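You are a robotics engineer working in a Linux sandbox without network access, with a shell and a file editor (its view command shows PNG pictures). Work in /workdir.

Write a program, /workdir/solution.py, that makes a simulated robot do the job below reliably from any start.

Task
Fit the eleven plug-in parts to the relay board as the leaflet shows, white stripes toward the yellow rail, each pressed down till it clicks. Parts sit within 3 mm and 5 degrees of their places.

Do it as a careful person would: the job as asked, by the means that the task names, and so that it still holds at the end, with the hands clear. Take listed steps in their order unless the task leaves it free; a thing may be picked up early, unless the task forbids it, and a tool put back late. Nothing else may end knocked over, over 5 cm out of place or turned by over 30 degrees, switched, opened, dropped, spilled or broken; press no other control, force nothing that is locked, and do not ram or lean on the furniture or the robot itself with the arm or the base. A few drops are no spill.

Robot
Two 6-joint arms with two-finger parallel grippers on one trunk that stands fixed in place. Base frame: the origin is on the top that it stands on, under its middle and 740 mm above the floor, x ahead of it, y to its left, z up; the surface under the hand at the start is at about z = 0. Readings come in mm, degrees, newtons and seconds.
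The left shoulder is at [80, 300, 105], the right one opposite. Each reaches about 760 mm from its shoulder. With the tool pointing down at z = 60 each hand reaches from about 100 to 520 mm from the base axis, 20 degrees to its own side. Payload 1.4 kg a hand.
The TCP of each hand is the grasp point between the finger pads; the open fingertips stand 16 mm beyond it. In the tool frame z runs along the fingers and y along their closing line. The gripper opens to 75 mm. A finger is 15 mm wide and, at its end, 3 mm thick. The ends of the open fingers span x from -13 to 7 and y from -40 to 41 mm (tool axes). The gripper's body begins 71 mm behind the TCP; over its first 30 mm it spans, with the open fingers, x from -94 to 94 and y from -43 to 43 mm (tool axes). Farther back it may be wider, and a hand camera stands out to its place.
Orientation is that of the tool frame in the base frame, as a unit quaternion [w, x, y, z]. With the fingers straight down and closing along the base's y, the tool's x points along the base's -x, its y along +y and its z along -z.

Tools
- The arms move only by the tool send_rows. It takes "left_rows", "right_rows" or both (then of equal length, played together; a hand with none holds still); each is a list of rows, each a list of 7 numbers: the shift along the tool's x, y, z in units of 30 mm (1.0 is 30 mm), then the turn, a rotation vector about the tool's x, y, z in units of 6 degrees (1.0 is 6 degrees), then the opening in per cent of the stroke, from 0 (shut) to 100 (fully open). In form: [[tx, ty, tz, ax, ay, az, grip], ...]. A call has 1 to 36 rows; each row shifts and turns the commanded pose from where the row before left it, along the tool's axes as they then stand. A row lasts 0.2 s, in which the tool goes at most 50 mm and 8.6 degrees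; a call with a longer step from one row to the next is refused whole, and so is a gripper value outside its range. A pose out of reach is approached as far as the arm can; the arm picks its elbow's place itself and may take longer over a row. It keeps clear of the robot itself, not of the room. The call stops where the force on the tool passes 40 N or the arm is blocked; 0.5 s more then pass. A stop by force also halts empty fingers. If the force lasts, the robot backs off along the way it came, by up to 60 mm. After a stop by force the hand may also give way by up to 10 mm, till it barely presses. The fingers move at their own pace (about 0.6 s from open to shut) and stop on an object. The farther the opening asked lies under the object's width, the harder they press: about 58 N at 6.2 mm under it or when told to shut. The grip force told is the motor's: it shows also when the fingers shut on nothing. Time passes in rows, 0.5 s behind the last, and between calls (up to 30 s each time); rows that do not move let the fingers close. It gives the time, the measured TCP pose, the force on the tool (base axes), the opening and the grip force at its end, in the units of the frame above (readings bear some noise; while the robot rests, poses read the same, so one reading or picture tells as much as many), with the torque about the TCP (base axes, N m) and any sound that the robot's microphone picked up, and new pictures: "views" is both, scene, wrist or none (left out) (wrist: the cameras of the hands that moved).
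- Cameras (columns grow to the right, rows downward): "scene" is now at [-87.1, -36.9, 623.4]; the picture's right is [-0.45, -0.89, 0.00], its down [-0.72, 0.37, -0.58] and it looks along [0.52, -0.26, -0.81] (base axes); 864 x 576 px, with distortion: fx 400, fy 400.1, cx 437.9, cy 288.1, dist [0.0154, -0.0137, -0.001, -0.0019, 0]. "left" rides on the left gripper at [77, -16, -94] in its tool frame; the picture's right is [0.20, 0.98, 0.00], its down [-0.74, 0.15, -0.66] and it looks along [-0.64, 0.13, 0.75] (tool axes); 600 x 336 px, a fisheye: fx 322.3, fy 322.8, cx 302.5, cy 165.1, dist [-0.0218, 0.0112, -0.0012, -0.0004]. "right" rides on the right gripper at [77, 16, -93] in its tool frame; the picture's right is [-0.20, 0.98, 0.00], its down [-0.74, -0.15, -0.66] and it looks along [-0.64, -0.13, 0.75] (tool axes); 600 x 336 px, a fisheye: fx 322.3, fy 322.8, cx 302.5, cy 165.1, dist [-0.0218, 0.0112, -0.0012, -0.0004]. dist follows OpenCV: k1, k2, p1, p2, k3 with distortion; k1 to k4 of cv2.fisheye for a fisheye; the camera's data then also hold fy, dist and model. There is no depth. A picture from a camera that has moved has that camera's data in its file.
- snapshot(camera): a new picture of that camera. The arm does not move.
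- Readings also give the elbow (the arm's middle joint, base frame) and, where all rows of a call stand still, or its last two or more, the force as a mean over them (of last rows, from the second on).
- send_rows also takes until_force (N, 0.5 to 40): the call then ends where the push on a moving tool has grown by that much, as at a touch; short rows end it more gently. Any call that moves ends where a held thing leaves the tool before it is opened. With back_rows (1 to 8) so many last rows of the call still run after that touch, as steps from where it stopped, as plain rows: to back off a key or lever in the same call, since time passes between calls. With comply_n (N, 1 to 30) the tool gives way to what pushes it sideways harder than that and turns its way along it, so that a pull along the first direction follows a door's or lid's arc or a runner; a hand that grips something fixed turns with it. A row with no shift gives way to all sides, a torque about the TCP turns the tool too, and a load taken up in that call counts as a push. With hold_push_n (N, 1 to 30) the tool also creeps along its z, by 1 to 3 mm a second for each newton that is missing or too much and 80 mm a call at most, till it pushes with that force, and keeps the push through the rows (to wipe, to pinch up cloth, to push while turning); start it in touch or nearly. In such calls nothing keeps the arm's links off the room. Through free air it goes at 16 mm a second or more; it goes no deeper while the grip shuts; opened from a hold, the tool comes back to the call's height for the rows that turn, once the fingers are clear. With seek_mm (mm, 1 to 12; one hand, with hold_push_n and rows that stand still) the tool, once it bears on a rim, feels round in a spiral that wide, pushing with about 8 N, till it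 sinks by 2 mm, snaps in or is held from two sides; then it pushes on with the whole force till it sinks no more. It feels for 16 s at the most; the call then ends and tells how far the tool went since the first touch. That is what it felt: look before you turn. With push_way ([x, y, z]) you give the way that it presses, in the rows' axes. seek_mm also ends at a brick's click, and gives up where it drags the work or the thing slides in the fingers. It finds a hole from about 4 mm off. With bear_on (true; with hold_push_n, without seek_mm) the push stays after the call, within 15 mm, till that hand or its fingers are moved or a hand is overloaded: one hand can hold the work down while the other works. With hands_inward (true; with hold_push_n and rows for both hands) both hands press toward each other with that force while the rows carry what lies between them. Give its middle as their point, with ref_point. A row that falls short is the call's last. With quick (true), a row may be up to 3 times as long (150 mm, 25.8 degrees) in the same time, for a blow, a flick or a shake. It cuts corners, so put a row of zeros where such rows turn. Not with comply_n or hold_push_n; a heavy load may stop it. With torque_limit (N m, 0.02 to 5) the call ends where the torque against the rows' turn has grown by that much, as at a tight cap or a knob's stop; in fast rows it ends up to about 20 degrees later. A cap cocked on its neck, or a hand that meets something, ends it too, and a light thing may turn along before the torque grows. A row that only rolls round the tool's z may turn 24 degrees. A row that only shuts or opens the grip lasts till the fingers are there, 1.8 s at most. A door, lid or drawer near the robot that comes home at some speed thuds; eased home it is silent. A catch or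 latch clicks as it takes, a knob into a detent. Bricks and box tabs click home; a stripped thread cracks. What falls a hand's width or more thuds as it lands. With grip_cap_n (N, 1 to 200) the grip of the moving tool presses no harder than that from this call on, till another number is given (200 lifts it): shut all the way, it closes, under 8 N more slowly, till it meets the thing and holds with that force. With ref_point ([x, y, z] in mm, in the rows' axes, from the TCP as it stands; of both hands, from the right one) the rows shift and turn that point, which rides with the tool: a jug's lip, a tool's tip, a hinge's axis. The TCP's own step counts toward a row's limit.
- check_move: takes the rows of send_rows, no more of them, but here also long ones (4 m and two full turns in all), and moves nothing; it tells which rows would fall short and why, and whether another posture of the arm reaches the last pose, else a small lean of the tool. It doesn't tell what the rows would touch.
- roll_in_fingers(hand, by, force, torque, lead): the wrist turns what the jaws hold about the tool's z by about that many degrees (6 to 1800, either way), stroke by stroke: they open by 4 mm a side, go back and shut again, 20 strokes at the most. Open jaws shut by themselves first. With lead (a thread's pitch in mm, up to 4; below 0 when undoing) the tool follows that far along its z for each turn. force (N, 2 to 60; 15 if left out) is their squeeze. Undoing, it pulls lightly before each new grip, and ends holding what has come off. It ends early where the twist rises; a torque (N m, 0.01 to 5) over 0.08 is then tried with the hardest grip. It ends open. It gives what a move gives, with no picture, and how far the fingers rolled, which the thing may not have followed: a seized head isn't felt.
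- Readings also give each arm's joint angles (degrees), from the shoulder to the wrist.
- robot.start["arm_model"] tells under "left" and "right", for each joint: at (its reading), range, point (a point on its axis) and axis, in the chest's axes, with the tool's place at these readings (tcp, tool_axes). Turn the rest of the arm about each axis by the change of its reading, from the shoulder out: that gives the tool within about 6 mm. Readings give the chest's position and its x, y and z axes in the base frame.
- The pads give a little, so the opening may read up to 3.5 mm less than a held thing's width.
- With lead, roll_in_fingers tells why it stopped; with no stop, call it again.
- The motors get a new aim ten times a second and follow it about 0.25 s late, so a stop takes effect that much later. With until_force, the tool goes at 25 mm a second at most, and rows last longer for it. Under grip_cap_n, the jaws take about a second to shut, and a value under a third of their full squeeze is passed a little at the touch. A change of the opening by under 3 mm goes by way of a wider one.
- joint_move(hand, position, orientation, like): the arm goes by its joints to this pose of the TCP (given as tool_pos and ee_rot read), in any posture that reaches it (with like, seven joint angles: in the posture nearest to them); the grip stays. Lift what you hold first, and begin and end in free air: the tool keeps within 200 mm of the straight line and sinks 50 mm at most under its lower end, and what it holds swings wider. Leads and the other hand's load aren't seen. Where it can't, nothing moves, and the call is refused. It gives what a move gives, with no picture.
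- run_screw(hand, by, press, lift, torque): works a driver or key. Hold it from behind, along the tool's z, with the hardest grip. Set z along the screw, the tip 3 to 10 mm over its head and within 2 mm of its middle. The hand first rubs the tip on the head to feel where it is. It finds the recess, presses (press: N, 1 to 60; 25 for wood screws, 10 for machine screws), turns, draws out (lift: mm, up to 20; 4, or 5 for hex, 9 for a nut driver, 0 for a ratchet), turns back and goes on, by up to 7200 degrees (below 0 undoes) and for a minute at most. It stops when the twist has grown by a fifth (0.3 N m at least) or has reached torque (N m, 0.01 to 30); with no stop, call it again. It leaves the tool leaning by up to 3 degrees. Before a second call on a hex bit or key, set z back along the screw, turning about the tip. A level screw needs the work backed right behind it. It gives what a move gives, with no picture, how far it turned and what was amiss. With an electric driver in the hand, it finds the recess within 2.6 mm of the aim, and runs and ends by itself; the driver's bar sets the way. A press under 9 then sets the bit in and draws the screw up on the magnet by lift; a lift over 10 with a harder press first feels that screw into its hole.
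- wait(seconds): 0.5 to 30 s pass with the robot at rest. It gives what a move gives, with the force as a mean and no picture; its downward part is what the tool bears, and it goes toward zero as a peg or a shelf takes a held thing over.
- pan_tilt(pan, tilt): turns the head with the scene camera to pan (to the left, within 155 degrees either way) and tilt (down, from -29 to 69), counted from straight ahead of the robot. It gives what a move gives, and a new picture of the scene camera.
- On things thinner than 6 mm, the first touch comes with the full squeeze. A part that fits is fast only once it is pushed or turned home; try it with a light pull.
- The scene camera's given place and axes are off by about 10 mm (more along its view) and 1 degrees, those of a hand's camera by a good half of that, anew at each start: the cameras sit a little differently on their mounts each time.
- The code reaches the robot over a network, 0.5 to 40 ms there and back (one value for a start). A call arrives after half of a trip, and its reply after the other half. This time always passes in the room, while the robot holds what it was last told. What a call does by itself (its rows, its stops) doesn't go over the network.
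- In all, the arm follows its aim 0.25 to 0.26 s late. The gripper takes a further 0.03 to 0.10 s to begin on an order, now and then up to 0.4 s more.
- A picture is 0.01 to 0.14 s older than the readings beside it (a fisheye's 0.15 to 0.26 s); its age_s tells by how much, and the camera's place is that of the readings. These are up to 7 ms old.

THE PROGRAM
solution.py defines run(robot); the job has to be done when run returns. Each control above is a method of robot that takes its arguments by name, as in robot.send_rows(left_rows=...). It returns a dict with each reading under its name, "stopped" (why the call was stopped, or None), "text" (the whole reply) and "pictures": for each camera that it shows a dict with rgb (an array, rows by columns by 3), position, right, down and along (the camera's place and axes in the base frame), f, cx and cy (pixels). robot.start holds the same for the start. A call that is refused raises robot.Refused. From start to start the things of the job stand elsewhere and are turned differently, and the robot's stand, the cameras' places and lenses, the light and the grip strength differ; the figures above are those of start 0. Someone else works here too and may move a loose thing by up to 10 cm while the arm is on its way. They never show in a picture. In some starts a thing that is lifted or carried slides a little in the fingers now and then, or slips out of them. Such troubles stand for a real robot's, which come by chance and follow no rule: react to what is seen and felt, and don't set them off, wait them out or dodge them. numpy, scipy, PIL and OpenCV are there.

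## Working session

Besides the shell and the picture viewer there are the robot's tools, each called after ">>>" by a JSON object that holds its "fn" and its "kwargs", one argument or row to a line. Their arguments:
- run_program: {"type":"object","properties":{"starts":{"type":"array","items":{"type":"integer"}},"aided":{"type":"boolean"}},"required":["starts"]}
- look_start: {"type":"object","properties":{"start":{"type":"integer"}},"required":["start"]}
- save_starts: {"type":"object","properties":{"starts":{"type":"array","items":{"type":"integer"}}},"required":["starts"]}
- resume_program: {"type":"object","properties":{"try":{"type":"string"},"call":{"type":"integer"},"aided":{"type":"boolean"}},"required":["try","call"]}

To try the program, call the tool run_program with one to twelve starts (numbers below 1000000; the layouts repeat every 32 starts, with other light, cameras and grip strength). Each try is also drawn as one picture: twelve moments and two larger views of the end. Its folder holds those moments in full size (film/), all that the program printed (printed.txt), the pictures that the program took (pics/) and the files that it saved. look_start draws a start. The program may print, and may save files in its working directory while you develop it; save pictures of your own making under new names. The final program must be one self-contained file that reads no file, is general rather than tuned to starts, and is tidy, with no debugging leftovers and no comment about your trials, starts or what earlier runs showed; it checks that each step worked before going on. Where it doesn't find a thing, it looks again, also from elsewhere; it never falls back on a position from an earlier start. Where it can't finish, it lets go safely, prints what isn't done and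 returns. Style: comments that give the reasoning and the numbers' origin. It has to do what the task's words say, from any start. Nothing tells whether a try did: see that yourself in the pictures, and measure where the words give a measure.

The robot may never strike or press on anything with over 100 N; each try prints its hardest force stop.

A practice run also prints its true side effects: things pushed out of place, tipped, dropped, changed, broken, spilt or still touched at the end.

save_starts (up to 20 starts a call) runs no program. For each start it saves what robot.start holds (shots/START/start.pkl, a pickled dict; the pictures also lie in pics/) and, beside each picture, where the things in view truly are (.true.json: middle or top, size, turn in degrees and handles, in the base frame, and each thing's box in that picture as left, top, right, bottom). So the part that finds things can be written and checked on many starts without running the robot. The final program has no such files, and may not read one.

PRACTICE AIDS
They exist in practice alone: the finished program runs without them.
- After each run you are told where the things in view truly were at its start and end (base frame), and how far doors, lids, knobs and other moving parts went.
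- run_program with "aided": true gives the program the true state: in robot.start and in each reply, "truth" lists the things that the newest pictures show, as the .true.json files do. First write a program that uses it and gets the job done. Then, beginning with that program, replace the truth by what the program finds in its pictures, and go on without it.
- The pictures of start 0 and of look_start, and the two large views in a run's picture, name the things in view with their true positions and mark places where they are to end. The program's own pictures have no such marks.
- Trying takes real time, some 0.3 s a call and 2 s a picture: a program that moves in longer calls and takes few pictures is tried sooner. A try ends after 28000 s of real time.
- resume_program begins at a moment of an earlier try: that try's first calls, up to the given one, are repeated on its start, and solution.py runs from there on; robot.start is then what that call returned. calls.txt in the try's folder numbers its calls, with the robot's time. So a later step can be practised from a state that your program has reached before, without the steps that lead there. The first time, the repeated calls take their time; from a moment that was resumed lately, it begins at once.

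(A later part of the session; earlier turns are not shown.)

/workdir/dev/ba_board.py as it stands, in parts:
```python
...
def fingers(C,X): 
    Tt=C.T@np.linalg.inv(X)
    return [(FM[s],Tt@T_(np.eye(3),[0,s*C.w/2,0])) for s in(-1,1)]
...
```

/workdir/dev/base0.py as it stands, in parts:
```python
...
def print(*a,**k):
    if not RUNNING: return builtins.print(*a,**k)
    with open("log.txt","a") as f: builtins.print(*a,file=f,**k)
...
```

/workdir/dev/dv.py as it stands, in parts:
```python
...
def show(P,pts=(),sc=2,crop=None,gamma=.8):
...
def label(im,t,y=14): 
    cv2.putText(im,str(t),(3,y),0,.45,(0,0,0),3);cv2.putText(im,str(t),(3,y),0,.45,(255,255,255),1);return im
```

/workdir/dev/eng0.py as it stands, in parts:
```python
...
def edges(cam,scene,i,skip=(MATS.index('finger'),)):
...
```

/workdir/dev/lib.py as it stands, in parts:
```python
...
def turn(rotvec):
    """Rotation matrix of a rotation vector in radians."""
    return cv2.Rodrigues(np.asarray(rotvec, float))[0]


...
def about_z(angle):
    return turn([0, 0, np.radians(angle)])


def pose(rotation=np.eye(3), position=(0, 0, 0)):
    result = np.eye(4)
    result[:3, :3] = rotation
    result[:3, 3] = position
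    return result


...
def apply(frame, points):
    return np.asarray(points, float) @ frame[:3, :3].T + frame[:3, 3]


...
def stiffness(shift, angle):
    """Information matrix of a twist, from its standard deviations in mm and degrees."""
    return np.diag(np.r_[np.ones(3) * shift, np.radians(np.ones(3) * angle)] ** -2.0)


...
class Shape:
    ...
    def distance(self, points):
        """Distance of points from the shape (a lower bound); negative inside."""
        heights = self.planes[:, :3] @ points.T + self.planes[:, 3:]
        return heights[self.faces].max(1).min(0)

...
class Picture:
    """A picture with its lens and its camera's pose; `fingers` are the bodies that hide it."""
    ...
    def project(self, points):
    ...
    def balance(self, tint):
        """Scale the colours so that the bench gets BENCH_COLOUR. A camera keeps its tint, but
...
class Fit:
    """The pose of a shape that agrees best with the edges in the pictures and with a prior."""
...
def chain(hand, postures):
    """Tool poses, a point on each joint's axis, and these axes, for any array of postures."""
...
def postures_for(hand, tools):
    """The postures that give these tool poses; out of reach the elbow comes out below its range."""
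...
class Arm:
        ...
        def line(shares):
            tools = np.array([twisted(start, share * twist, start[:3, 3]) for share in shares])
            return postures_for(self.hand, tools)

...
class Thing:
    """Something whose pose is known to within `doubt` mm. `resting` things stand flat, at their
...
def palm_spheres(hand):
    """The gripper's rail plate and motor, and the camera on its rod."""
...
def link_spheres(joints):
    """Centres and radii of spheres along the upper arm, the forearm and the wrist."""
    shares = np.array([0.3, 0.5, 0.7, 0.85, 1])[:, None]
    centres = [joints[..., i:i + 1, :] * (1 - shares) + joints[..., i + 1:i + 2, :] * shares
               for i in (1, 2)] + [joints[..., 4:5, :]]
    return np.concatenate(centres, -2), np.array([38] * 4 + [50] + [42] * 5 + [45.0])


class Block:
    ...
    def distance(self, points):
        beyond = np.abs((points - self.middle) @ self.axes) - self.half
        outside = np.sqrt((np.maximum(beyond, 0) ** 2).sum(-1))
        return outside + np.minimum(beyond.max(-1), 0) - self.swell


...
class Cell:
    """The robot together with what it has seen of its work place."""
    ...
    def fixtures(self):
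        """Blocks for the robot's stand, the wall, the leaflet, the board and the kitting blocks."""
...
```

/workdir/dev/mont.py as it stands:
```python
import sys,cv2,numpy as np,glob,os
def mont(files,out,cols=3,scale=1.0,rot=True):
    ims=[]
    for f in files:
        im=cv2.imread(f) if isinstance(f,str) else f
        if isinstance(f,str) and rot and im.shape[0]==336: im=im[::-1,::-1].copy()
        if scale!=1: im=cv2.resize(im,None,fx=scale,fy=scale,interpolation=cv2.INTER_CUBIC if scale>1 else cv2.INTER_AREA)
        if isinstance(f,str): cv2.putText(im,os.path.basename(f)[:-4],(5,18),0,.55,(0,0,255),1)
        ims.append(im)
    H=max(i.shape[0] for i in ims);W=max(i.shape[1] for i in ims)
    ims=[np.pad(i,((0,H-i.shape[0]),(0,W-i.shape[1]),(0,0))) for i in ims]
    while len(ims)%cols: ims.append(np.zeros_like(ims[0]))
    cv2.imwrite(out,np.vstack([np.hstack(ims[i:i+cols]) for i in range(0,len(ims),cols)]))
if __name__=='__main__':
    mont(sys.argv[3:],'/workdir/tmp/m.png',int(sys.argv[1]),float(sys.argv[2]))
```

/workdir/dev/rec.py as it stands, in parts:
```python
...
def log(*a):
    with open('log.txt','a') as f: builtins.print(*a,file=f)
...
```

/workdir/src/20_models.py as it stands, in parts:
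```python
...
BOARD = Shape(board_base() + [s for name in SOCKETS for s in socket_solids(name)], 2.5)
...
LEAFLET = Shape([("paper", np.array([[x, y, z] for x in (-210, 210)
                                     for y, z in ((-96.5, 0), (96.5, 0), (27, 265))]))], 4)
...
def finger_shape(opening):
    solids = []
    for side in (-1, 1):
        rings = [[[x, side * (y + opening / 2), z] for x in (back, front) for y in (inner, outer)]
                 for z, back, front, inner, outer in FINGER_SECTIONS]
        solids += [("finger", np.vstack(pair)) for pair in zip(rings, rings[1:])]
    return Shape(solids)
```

```bash
cd /workdir; export OMP_NUM_THREADS=1; cat >> dev/dv.py <<'E'
def rec(run): return pickle.load(open(f'/workdir/runs/{run}/rec.pkl','rb'))
def pic(d,tints=None):
    P=Picture.__new__(Picture);P.__dict__.update(d);P.fingers=[];P.weighed=False
    if P.camera!='scene':P.finger_shape=finger_shape(round(P.width,1));P.fingers=[(P.finger_shape,P.tool)]
    if tints:P.balance(tints[P.camera])
    return P
class Stub:
    def __init__(s,start):s.start=start;s.truth=None
def cell_of(D):
    c=Cell(Stub(D['start']))
    for h in c.arms:c.arms[h].errors=D['errors'][h].copy()
    c.survey.mounts={k:v.copy() for k,v in D['mounts'].items()};c.tints=D['tints']
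    c.board=Thing('board',BOARD,D['board'],doubt=2);c.leaflet=Thing('l',LEAFLET,D['leaflet'],doubt=5);c.wall=D['wall']
    return c
E
cat > tmp/a.py <<'E'
import sys;sys.path.insert(0,'/workdir/dev')
from dv import *
D=rec('008_start2');c=cell_of(D);a=c.arms['left']
n,k,r=D['calls'][0];T=chain('left',a.read)[0]
c.leaflet.pose=pose(about_z(-43),[599,69,0]);c.leaflet.doubt=0
F=c.fixtures()
for row in k['left_rows']:
    T=T@pose(turn(np.radians(row[3:6])*6),np.array(row[:3])*30);q=postures_for('left',T)
    links,rad=link_spheres(chain('left',q)[1]);palm=palm_spheres('left')
    print(T[:3,3],q.round(),'card: links %.0f palm %.0f'%((F[5].distance(links)-rad).min(),(F[5].distance(apply(T,palm[:,:3]))-palm[:,3]).min()),'wall %.0f %.0f'%((F[4].distance(links)-rad).min(),(F[4].distance(apply(T,palm[:,:3]))-palm[:,3]).min()))
D=rec('008_start31')
for n,k,r in D['calls'][48:60]:
    if 'right_tool_pos' in r:print(r['right_tool_pos'],r['right_joint angles'],[v for q,v in r.items() if 'reach' in q])
ims=[]
for s in(18,21,31,1):
    D=rec(f'008_start{s}');P=pic([p for p in D['pics'] if p['camera']=='left'][0],D['tints'])
    sh,T=P.fingers.pop();f=Fit([P],sh,T,stiffness(4,.5),(24,20,14,10,6,4,3,2,2),pivot=P.eye,outline_only=True)
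    ims.append(label(show(P,[P.project(apply(f.pose,f.edges[0].local))],1.3),(s,f.share)))
mont(ims,'tmp/m.png',2)
E
python3 tmp/a.py
```

```text
[389.93 291.34 145.94] [-2. 16. 80. 77. -0. -0.] card: links 45 palm 6 wall 73 47
[379.   282.17 164.02] [-3.  8. 86. 72. -0. -0.] card: links 72 palm 16 wall 102 70
[366.46 273.74 179.83] [-5. -0. 92. 68. -0. -0.] card: links 102 palm 42 wall 130 93
[352.78 266.15 193.26] [-7. -8. 98. 64. -0. -0.] card: links 133 palm 73 wall 157 117
[338.43 259.4  204.25] [ -8. -17. 104.  59.  -0.  -0.] card: links 164 palm 103 wall 183 140
[323.86 253.47 212.85] [-10. -25. 110.  55.  -0.  -0.] card: links 193 palm 132 wall 207 162
[323.86 253.47 212.85] [-10. -25. 110.  55.  -0.  -0.] card: links 193 palm 132 wall 207 162
[-19.3, -616.7, 199.3] [-105.7, -5.1, 0.0, 95.0, 59.4, 86.7, -0.5] []
[142.1, -250.3, 102.7] [29.6, -28.6, 0.0, 131.0, 81.7, 99.2, 42.5] ["row 20 (row 20: the arm would meet the robot's body; short by 4.0 mm and 1.0 degrees)"]
[140.4, -251.2, 100.7] [30.9, -29.0, 0.0, 131.7, 81.6, 100.0, 42.7] []
[158.5, -304.1, 100.8] [-12.5, -28.9, 0.0, 131.7, 81.2, 73.4, -46.2] []
[168.4, -292.8, 108.5] [-29.2, -26.3, 0.0, 131.9, 80.4, 75.6, 24.7] ["row 21 (row 21: the arm would meet the robot's body; short by 10.0 mm and 3.0 degrees)"]
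[167.5, -292.5, 108.2] [-29.2, -26.1, 0.0, 132.0, 80.6, 75.6, 24.7] ["row 1 (row 1: the arm would meet the robot's body; short by 9.0 mm and 2.0 degrees)"]
[167.5, -292.4, 108.1] [-29.2, -26.1, 0.0, 132.0, 80.6, 75.6, 24.7] ["row 1 (row 1: the arm would meet the robot's body; short by 8.0 mm and 2.0 degrees)"]
[167.5, -292.4, 108.1] [-29.2, -26.1, 0.0, 132.0, 80.6, 75.6, 24.7] ["row 1 (row 1: the arm would meet the robot's body; short by 6.0 mm and 7.0 degrees)"]
[167.5, -292.4, 108.1] [-29.2, -26.1, 0.0, 132.0, 80.6, 75.6, 24.7] ["row 1 (row 1: the arm would meet the robot's body; short by 6.0 mm and 7.0 degrees)"]
[167.4, -292.4, 108.1] [-29.2, -26.1, 0.0, 132.0, 80.6, 75.6, 24.7] ["row 1 (row 1: the arm would meet the robot's body; short by 6.0 mm and 7.0 degrees)"]
```

View /workdir/tmp/m.png

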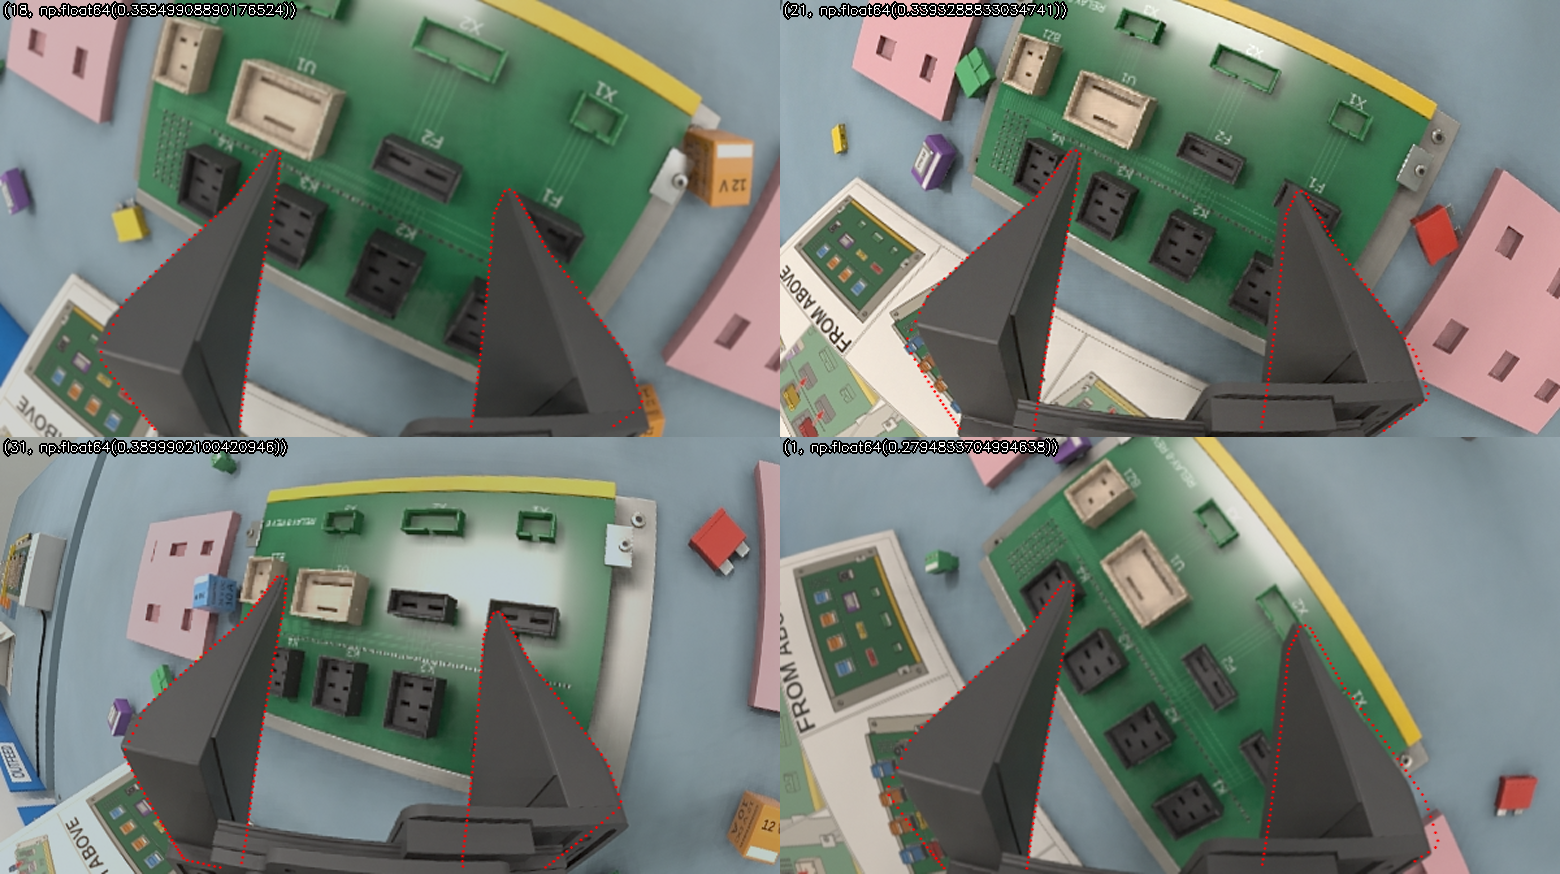

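```bash
cd /workdir; export OMP_NUM_THREADS=1; cat >> dev/dv.py <<'E'
RUNS8=[f'008_start{s}' for s in(1,2,6,18,21,31)]
def part_views(runs=RUNS8):
    out=[]
    for run in runs:
        D=rec(run)
        for i,p in enumerate(D['pics']):
            if isinstance(p['tag'],tuple):
                P=pic(p,D['tints']);P.run=run;P.i=i;P.t=p['tag'][1];P.c=np.array(P.t['centre']);out.append(P)
    return out
E
cat > tmp/a.py <<'E'
import sys;sys.path.insert(0,'/workdir/dev')
from dv import *
V=part_views();rng=np.random.default_rng(1);ims=[]
for key,n in(('relay',6),('fuse',6),('processor',6),('buzzer',6),('terminal',12)):
    W=[P for P in V if key in P.t['name'] and np.linalg.norm(P.eye-P.c)<175]
    odd=[P for P in W if (P.t['tilt']>5)!=(key=='fuse')];ok=[P for P in W if P not in odd]
    for P in list(rng.choice(odd,n//2,replace=False))+list(rng.choice(ok,n//2,replace=False)):
        ims.append(show(P,[],2.6,(P.project(P.c),55),.7))
mont(ims,'tmp/m.png',6)
E
python3 tmp/a.py
```

```text
Traceback (most recent call last):
  File "/workdir/tmp/a.py", line 7, in <module>
    for P in list(rng.choice(odd,n//2,replace=False))+list(rng.choice(ok,n//2,replace=False)):
                  ~~~~~~~~~~^^^^^^^^^^^^^^^^^^^^^^^^
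  File "numpy/random/_generator.pyx", line 869, in numpy.random._generator.Generator.choice
ValueError: a cannot be empty unless no samples are taken
```

View /workdir/tmp/m.png

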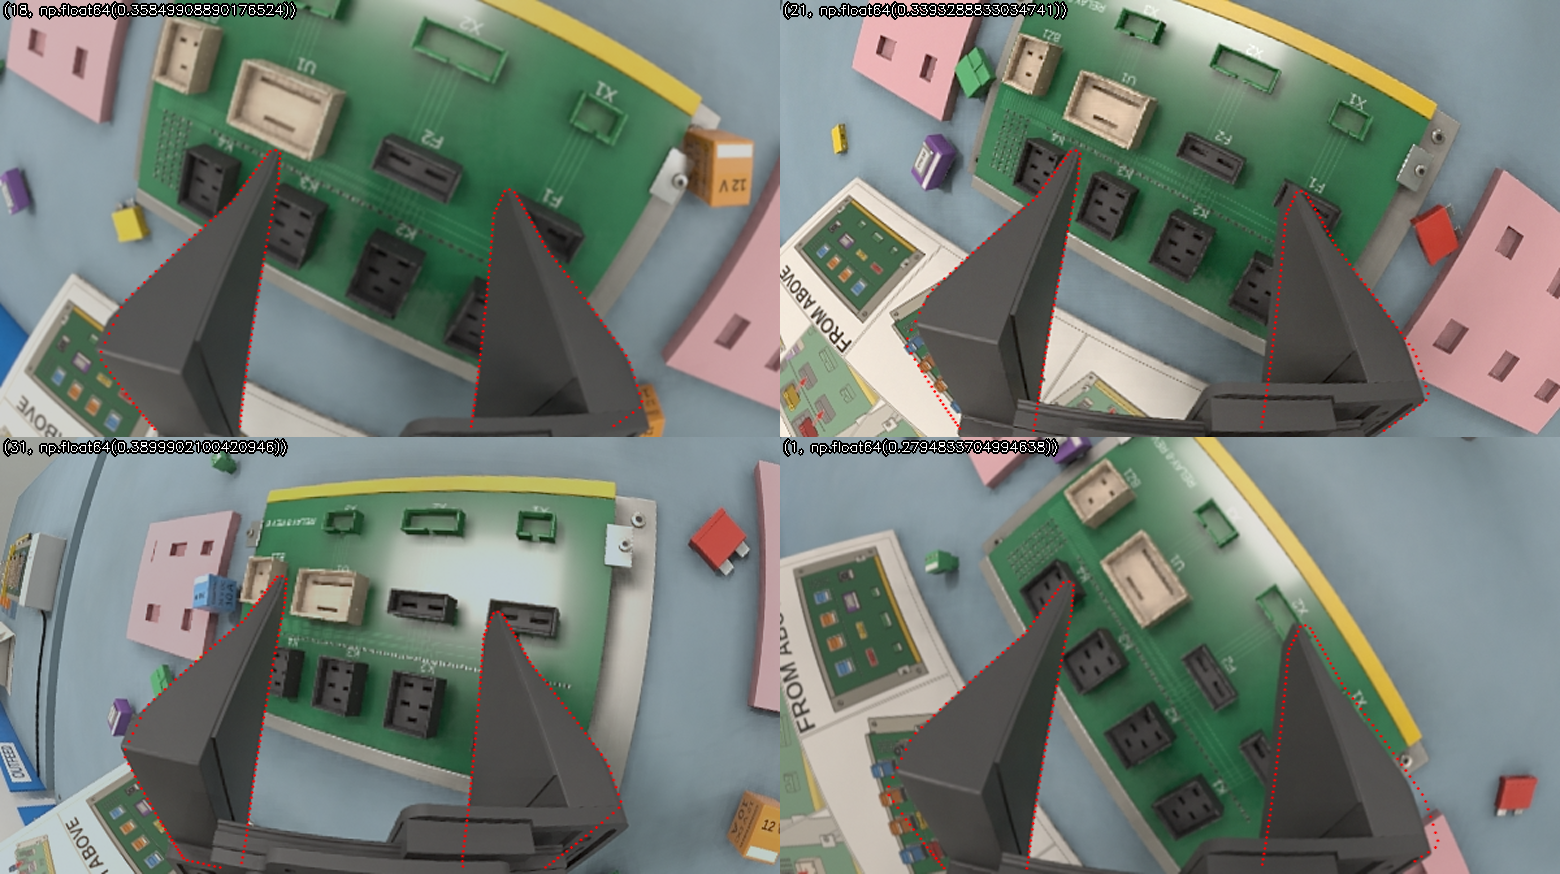

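```bash
cd /workdir; export OMP_NUM_THREADS=1; cat > tmp/a.py <<'E'
import sys;sys.path.insert(0,'/workdir/dev')
from dv import *
V=part_views();rng=np.random.default_rng(1);ims=[]
for key,n in(('relay',6),('fuse',6),('processor',6),('buzzer',6),('terminal',12)):
    W=[P for P in V if key in P.t['name'] and np.linalg.norm(P.eye-P.c)<200]
    W.sort(key=lambda P:np.linalg.norm(P.eye-P.c)+rng.uniform(0,20))
    odd=[P for P in W if (P.t['tilt']>5)!=(key=='fuse')][:n//2];ok=[P for P in W if P not in odd]
    for P in (odd+ok)[:n]:
        ims.append(show(P,[],2.6,(P.project(P.c),55),.7))
mont(ims,'tmp/m.png',6)
E
python3 tmp/a.py
```

```text
(no output)
```

View /workdir/tmp/m.png

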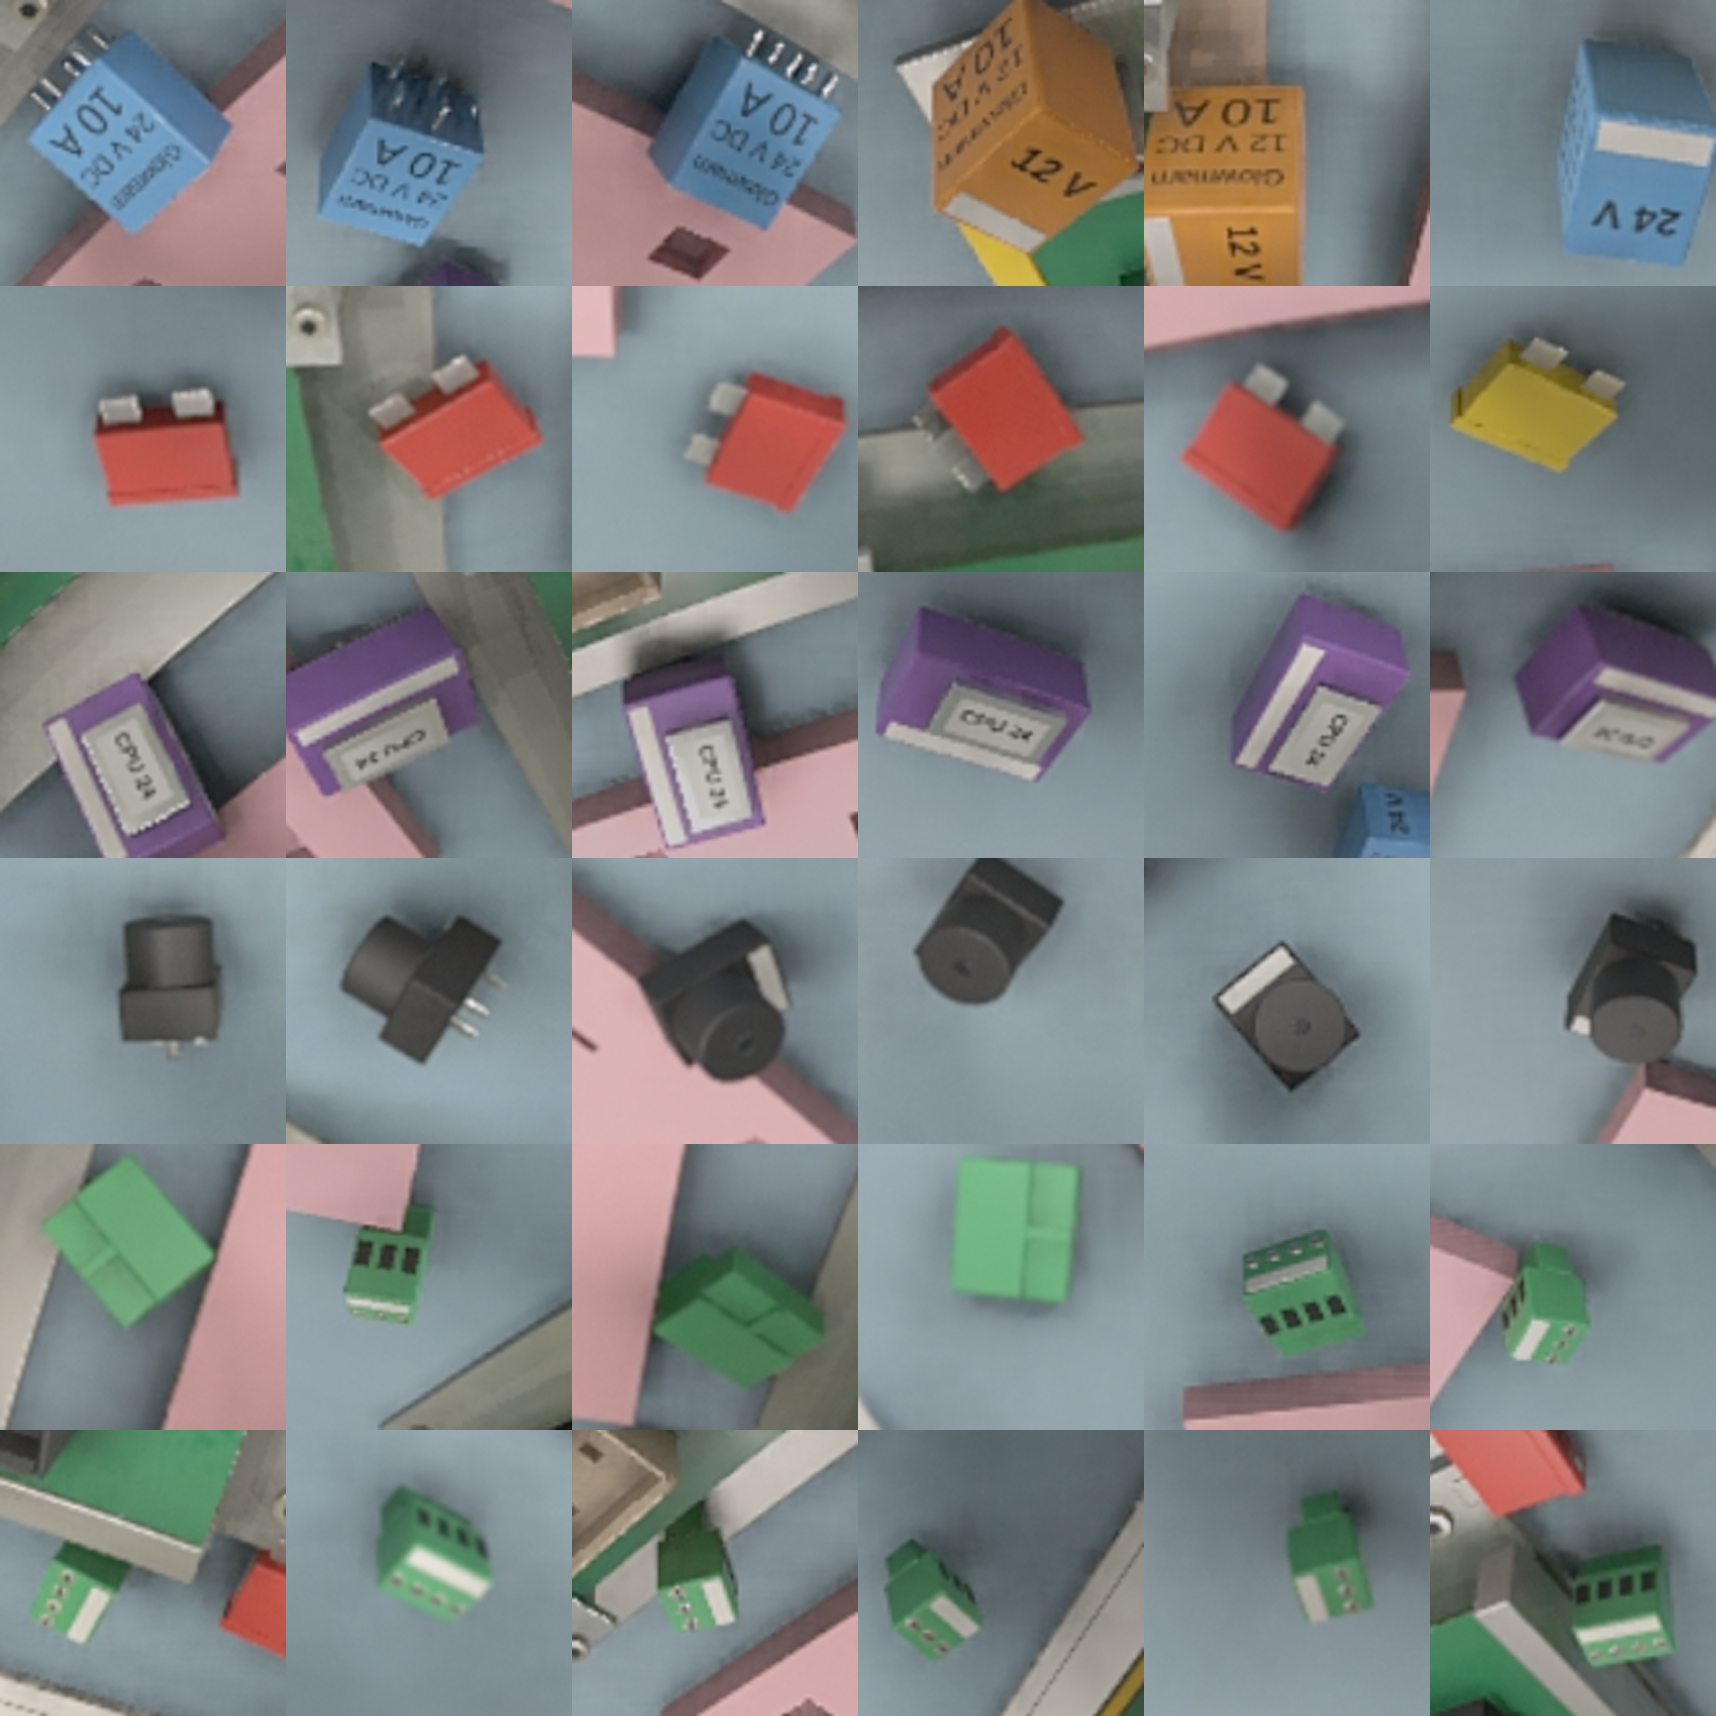

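```bash
cd /workdir; export OMP_NUM_THREADS=1; cat > tmp/a.py <<'E'
import sys;sys.path.insert(0,'/workdir/dev')
from dv import *
V=part_views()
W=600;im=np.full((W,W,3),255,np.uint8);rng=np.random.default_rng(0)
for P in V:
    u=P.project(P.c).round().astype(int);c=P.rgb[max(0,u[1]-45):u[1]+45,max(0,u[0]-45):u[0]+45]
    g=cv2.GaussianBlur(c,(0,0),1.2);flat=np.abs(c-g).max(2)<3;c=c[flat];c=c[rng.integers(0,len(c),500)]
    l=np.log(c+12);x=((l[:,0]-l[:,1]+1.5)*200).astype(int).clip(0,W-1);y=((l[:,2]-l[:,1]+1.6)*200).astype(int).clip(0,W-1)
    im[y,x]=np.clip(c[:,::-1],0,255)
im=cv2.resize(im,None,fx=1.7,fy=1.7,interpolation=cv2.INTER_NEAREST)
for v in np.arange(-1.5,1.5,.25):
    x=int((v+1.5)*340);y=int((v+1.6)*340);cv2.line(im,(x,0),(x,1020),(200,200,200));cv2.line(im,(0,y),(1020,y),(200,200,200));cv2.putText(im,'%.2f'%v,(x,12),0,.4,(0,0,0));cv2.putText(im,'%.2f'%v,(0,y),0,.4,(0,0,0))
cv2.imwrite('tmp/m.png',im[:900])
E
python3 tmp/a.py
```

```text
(no output)
```

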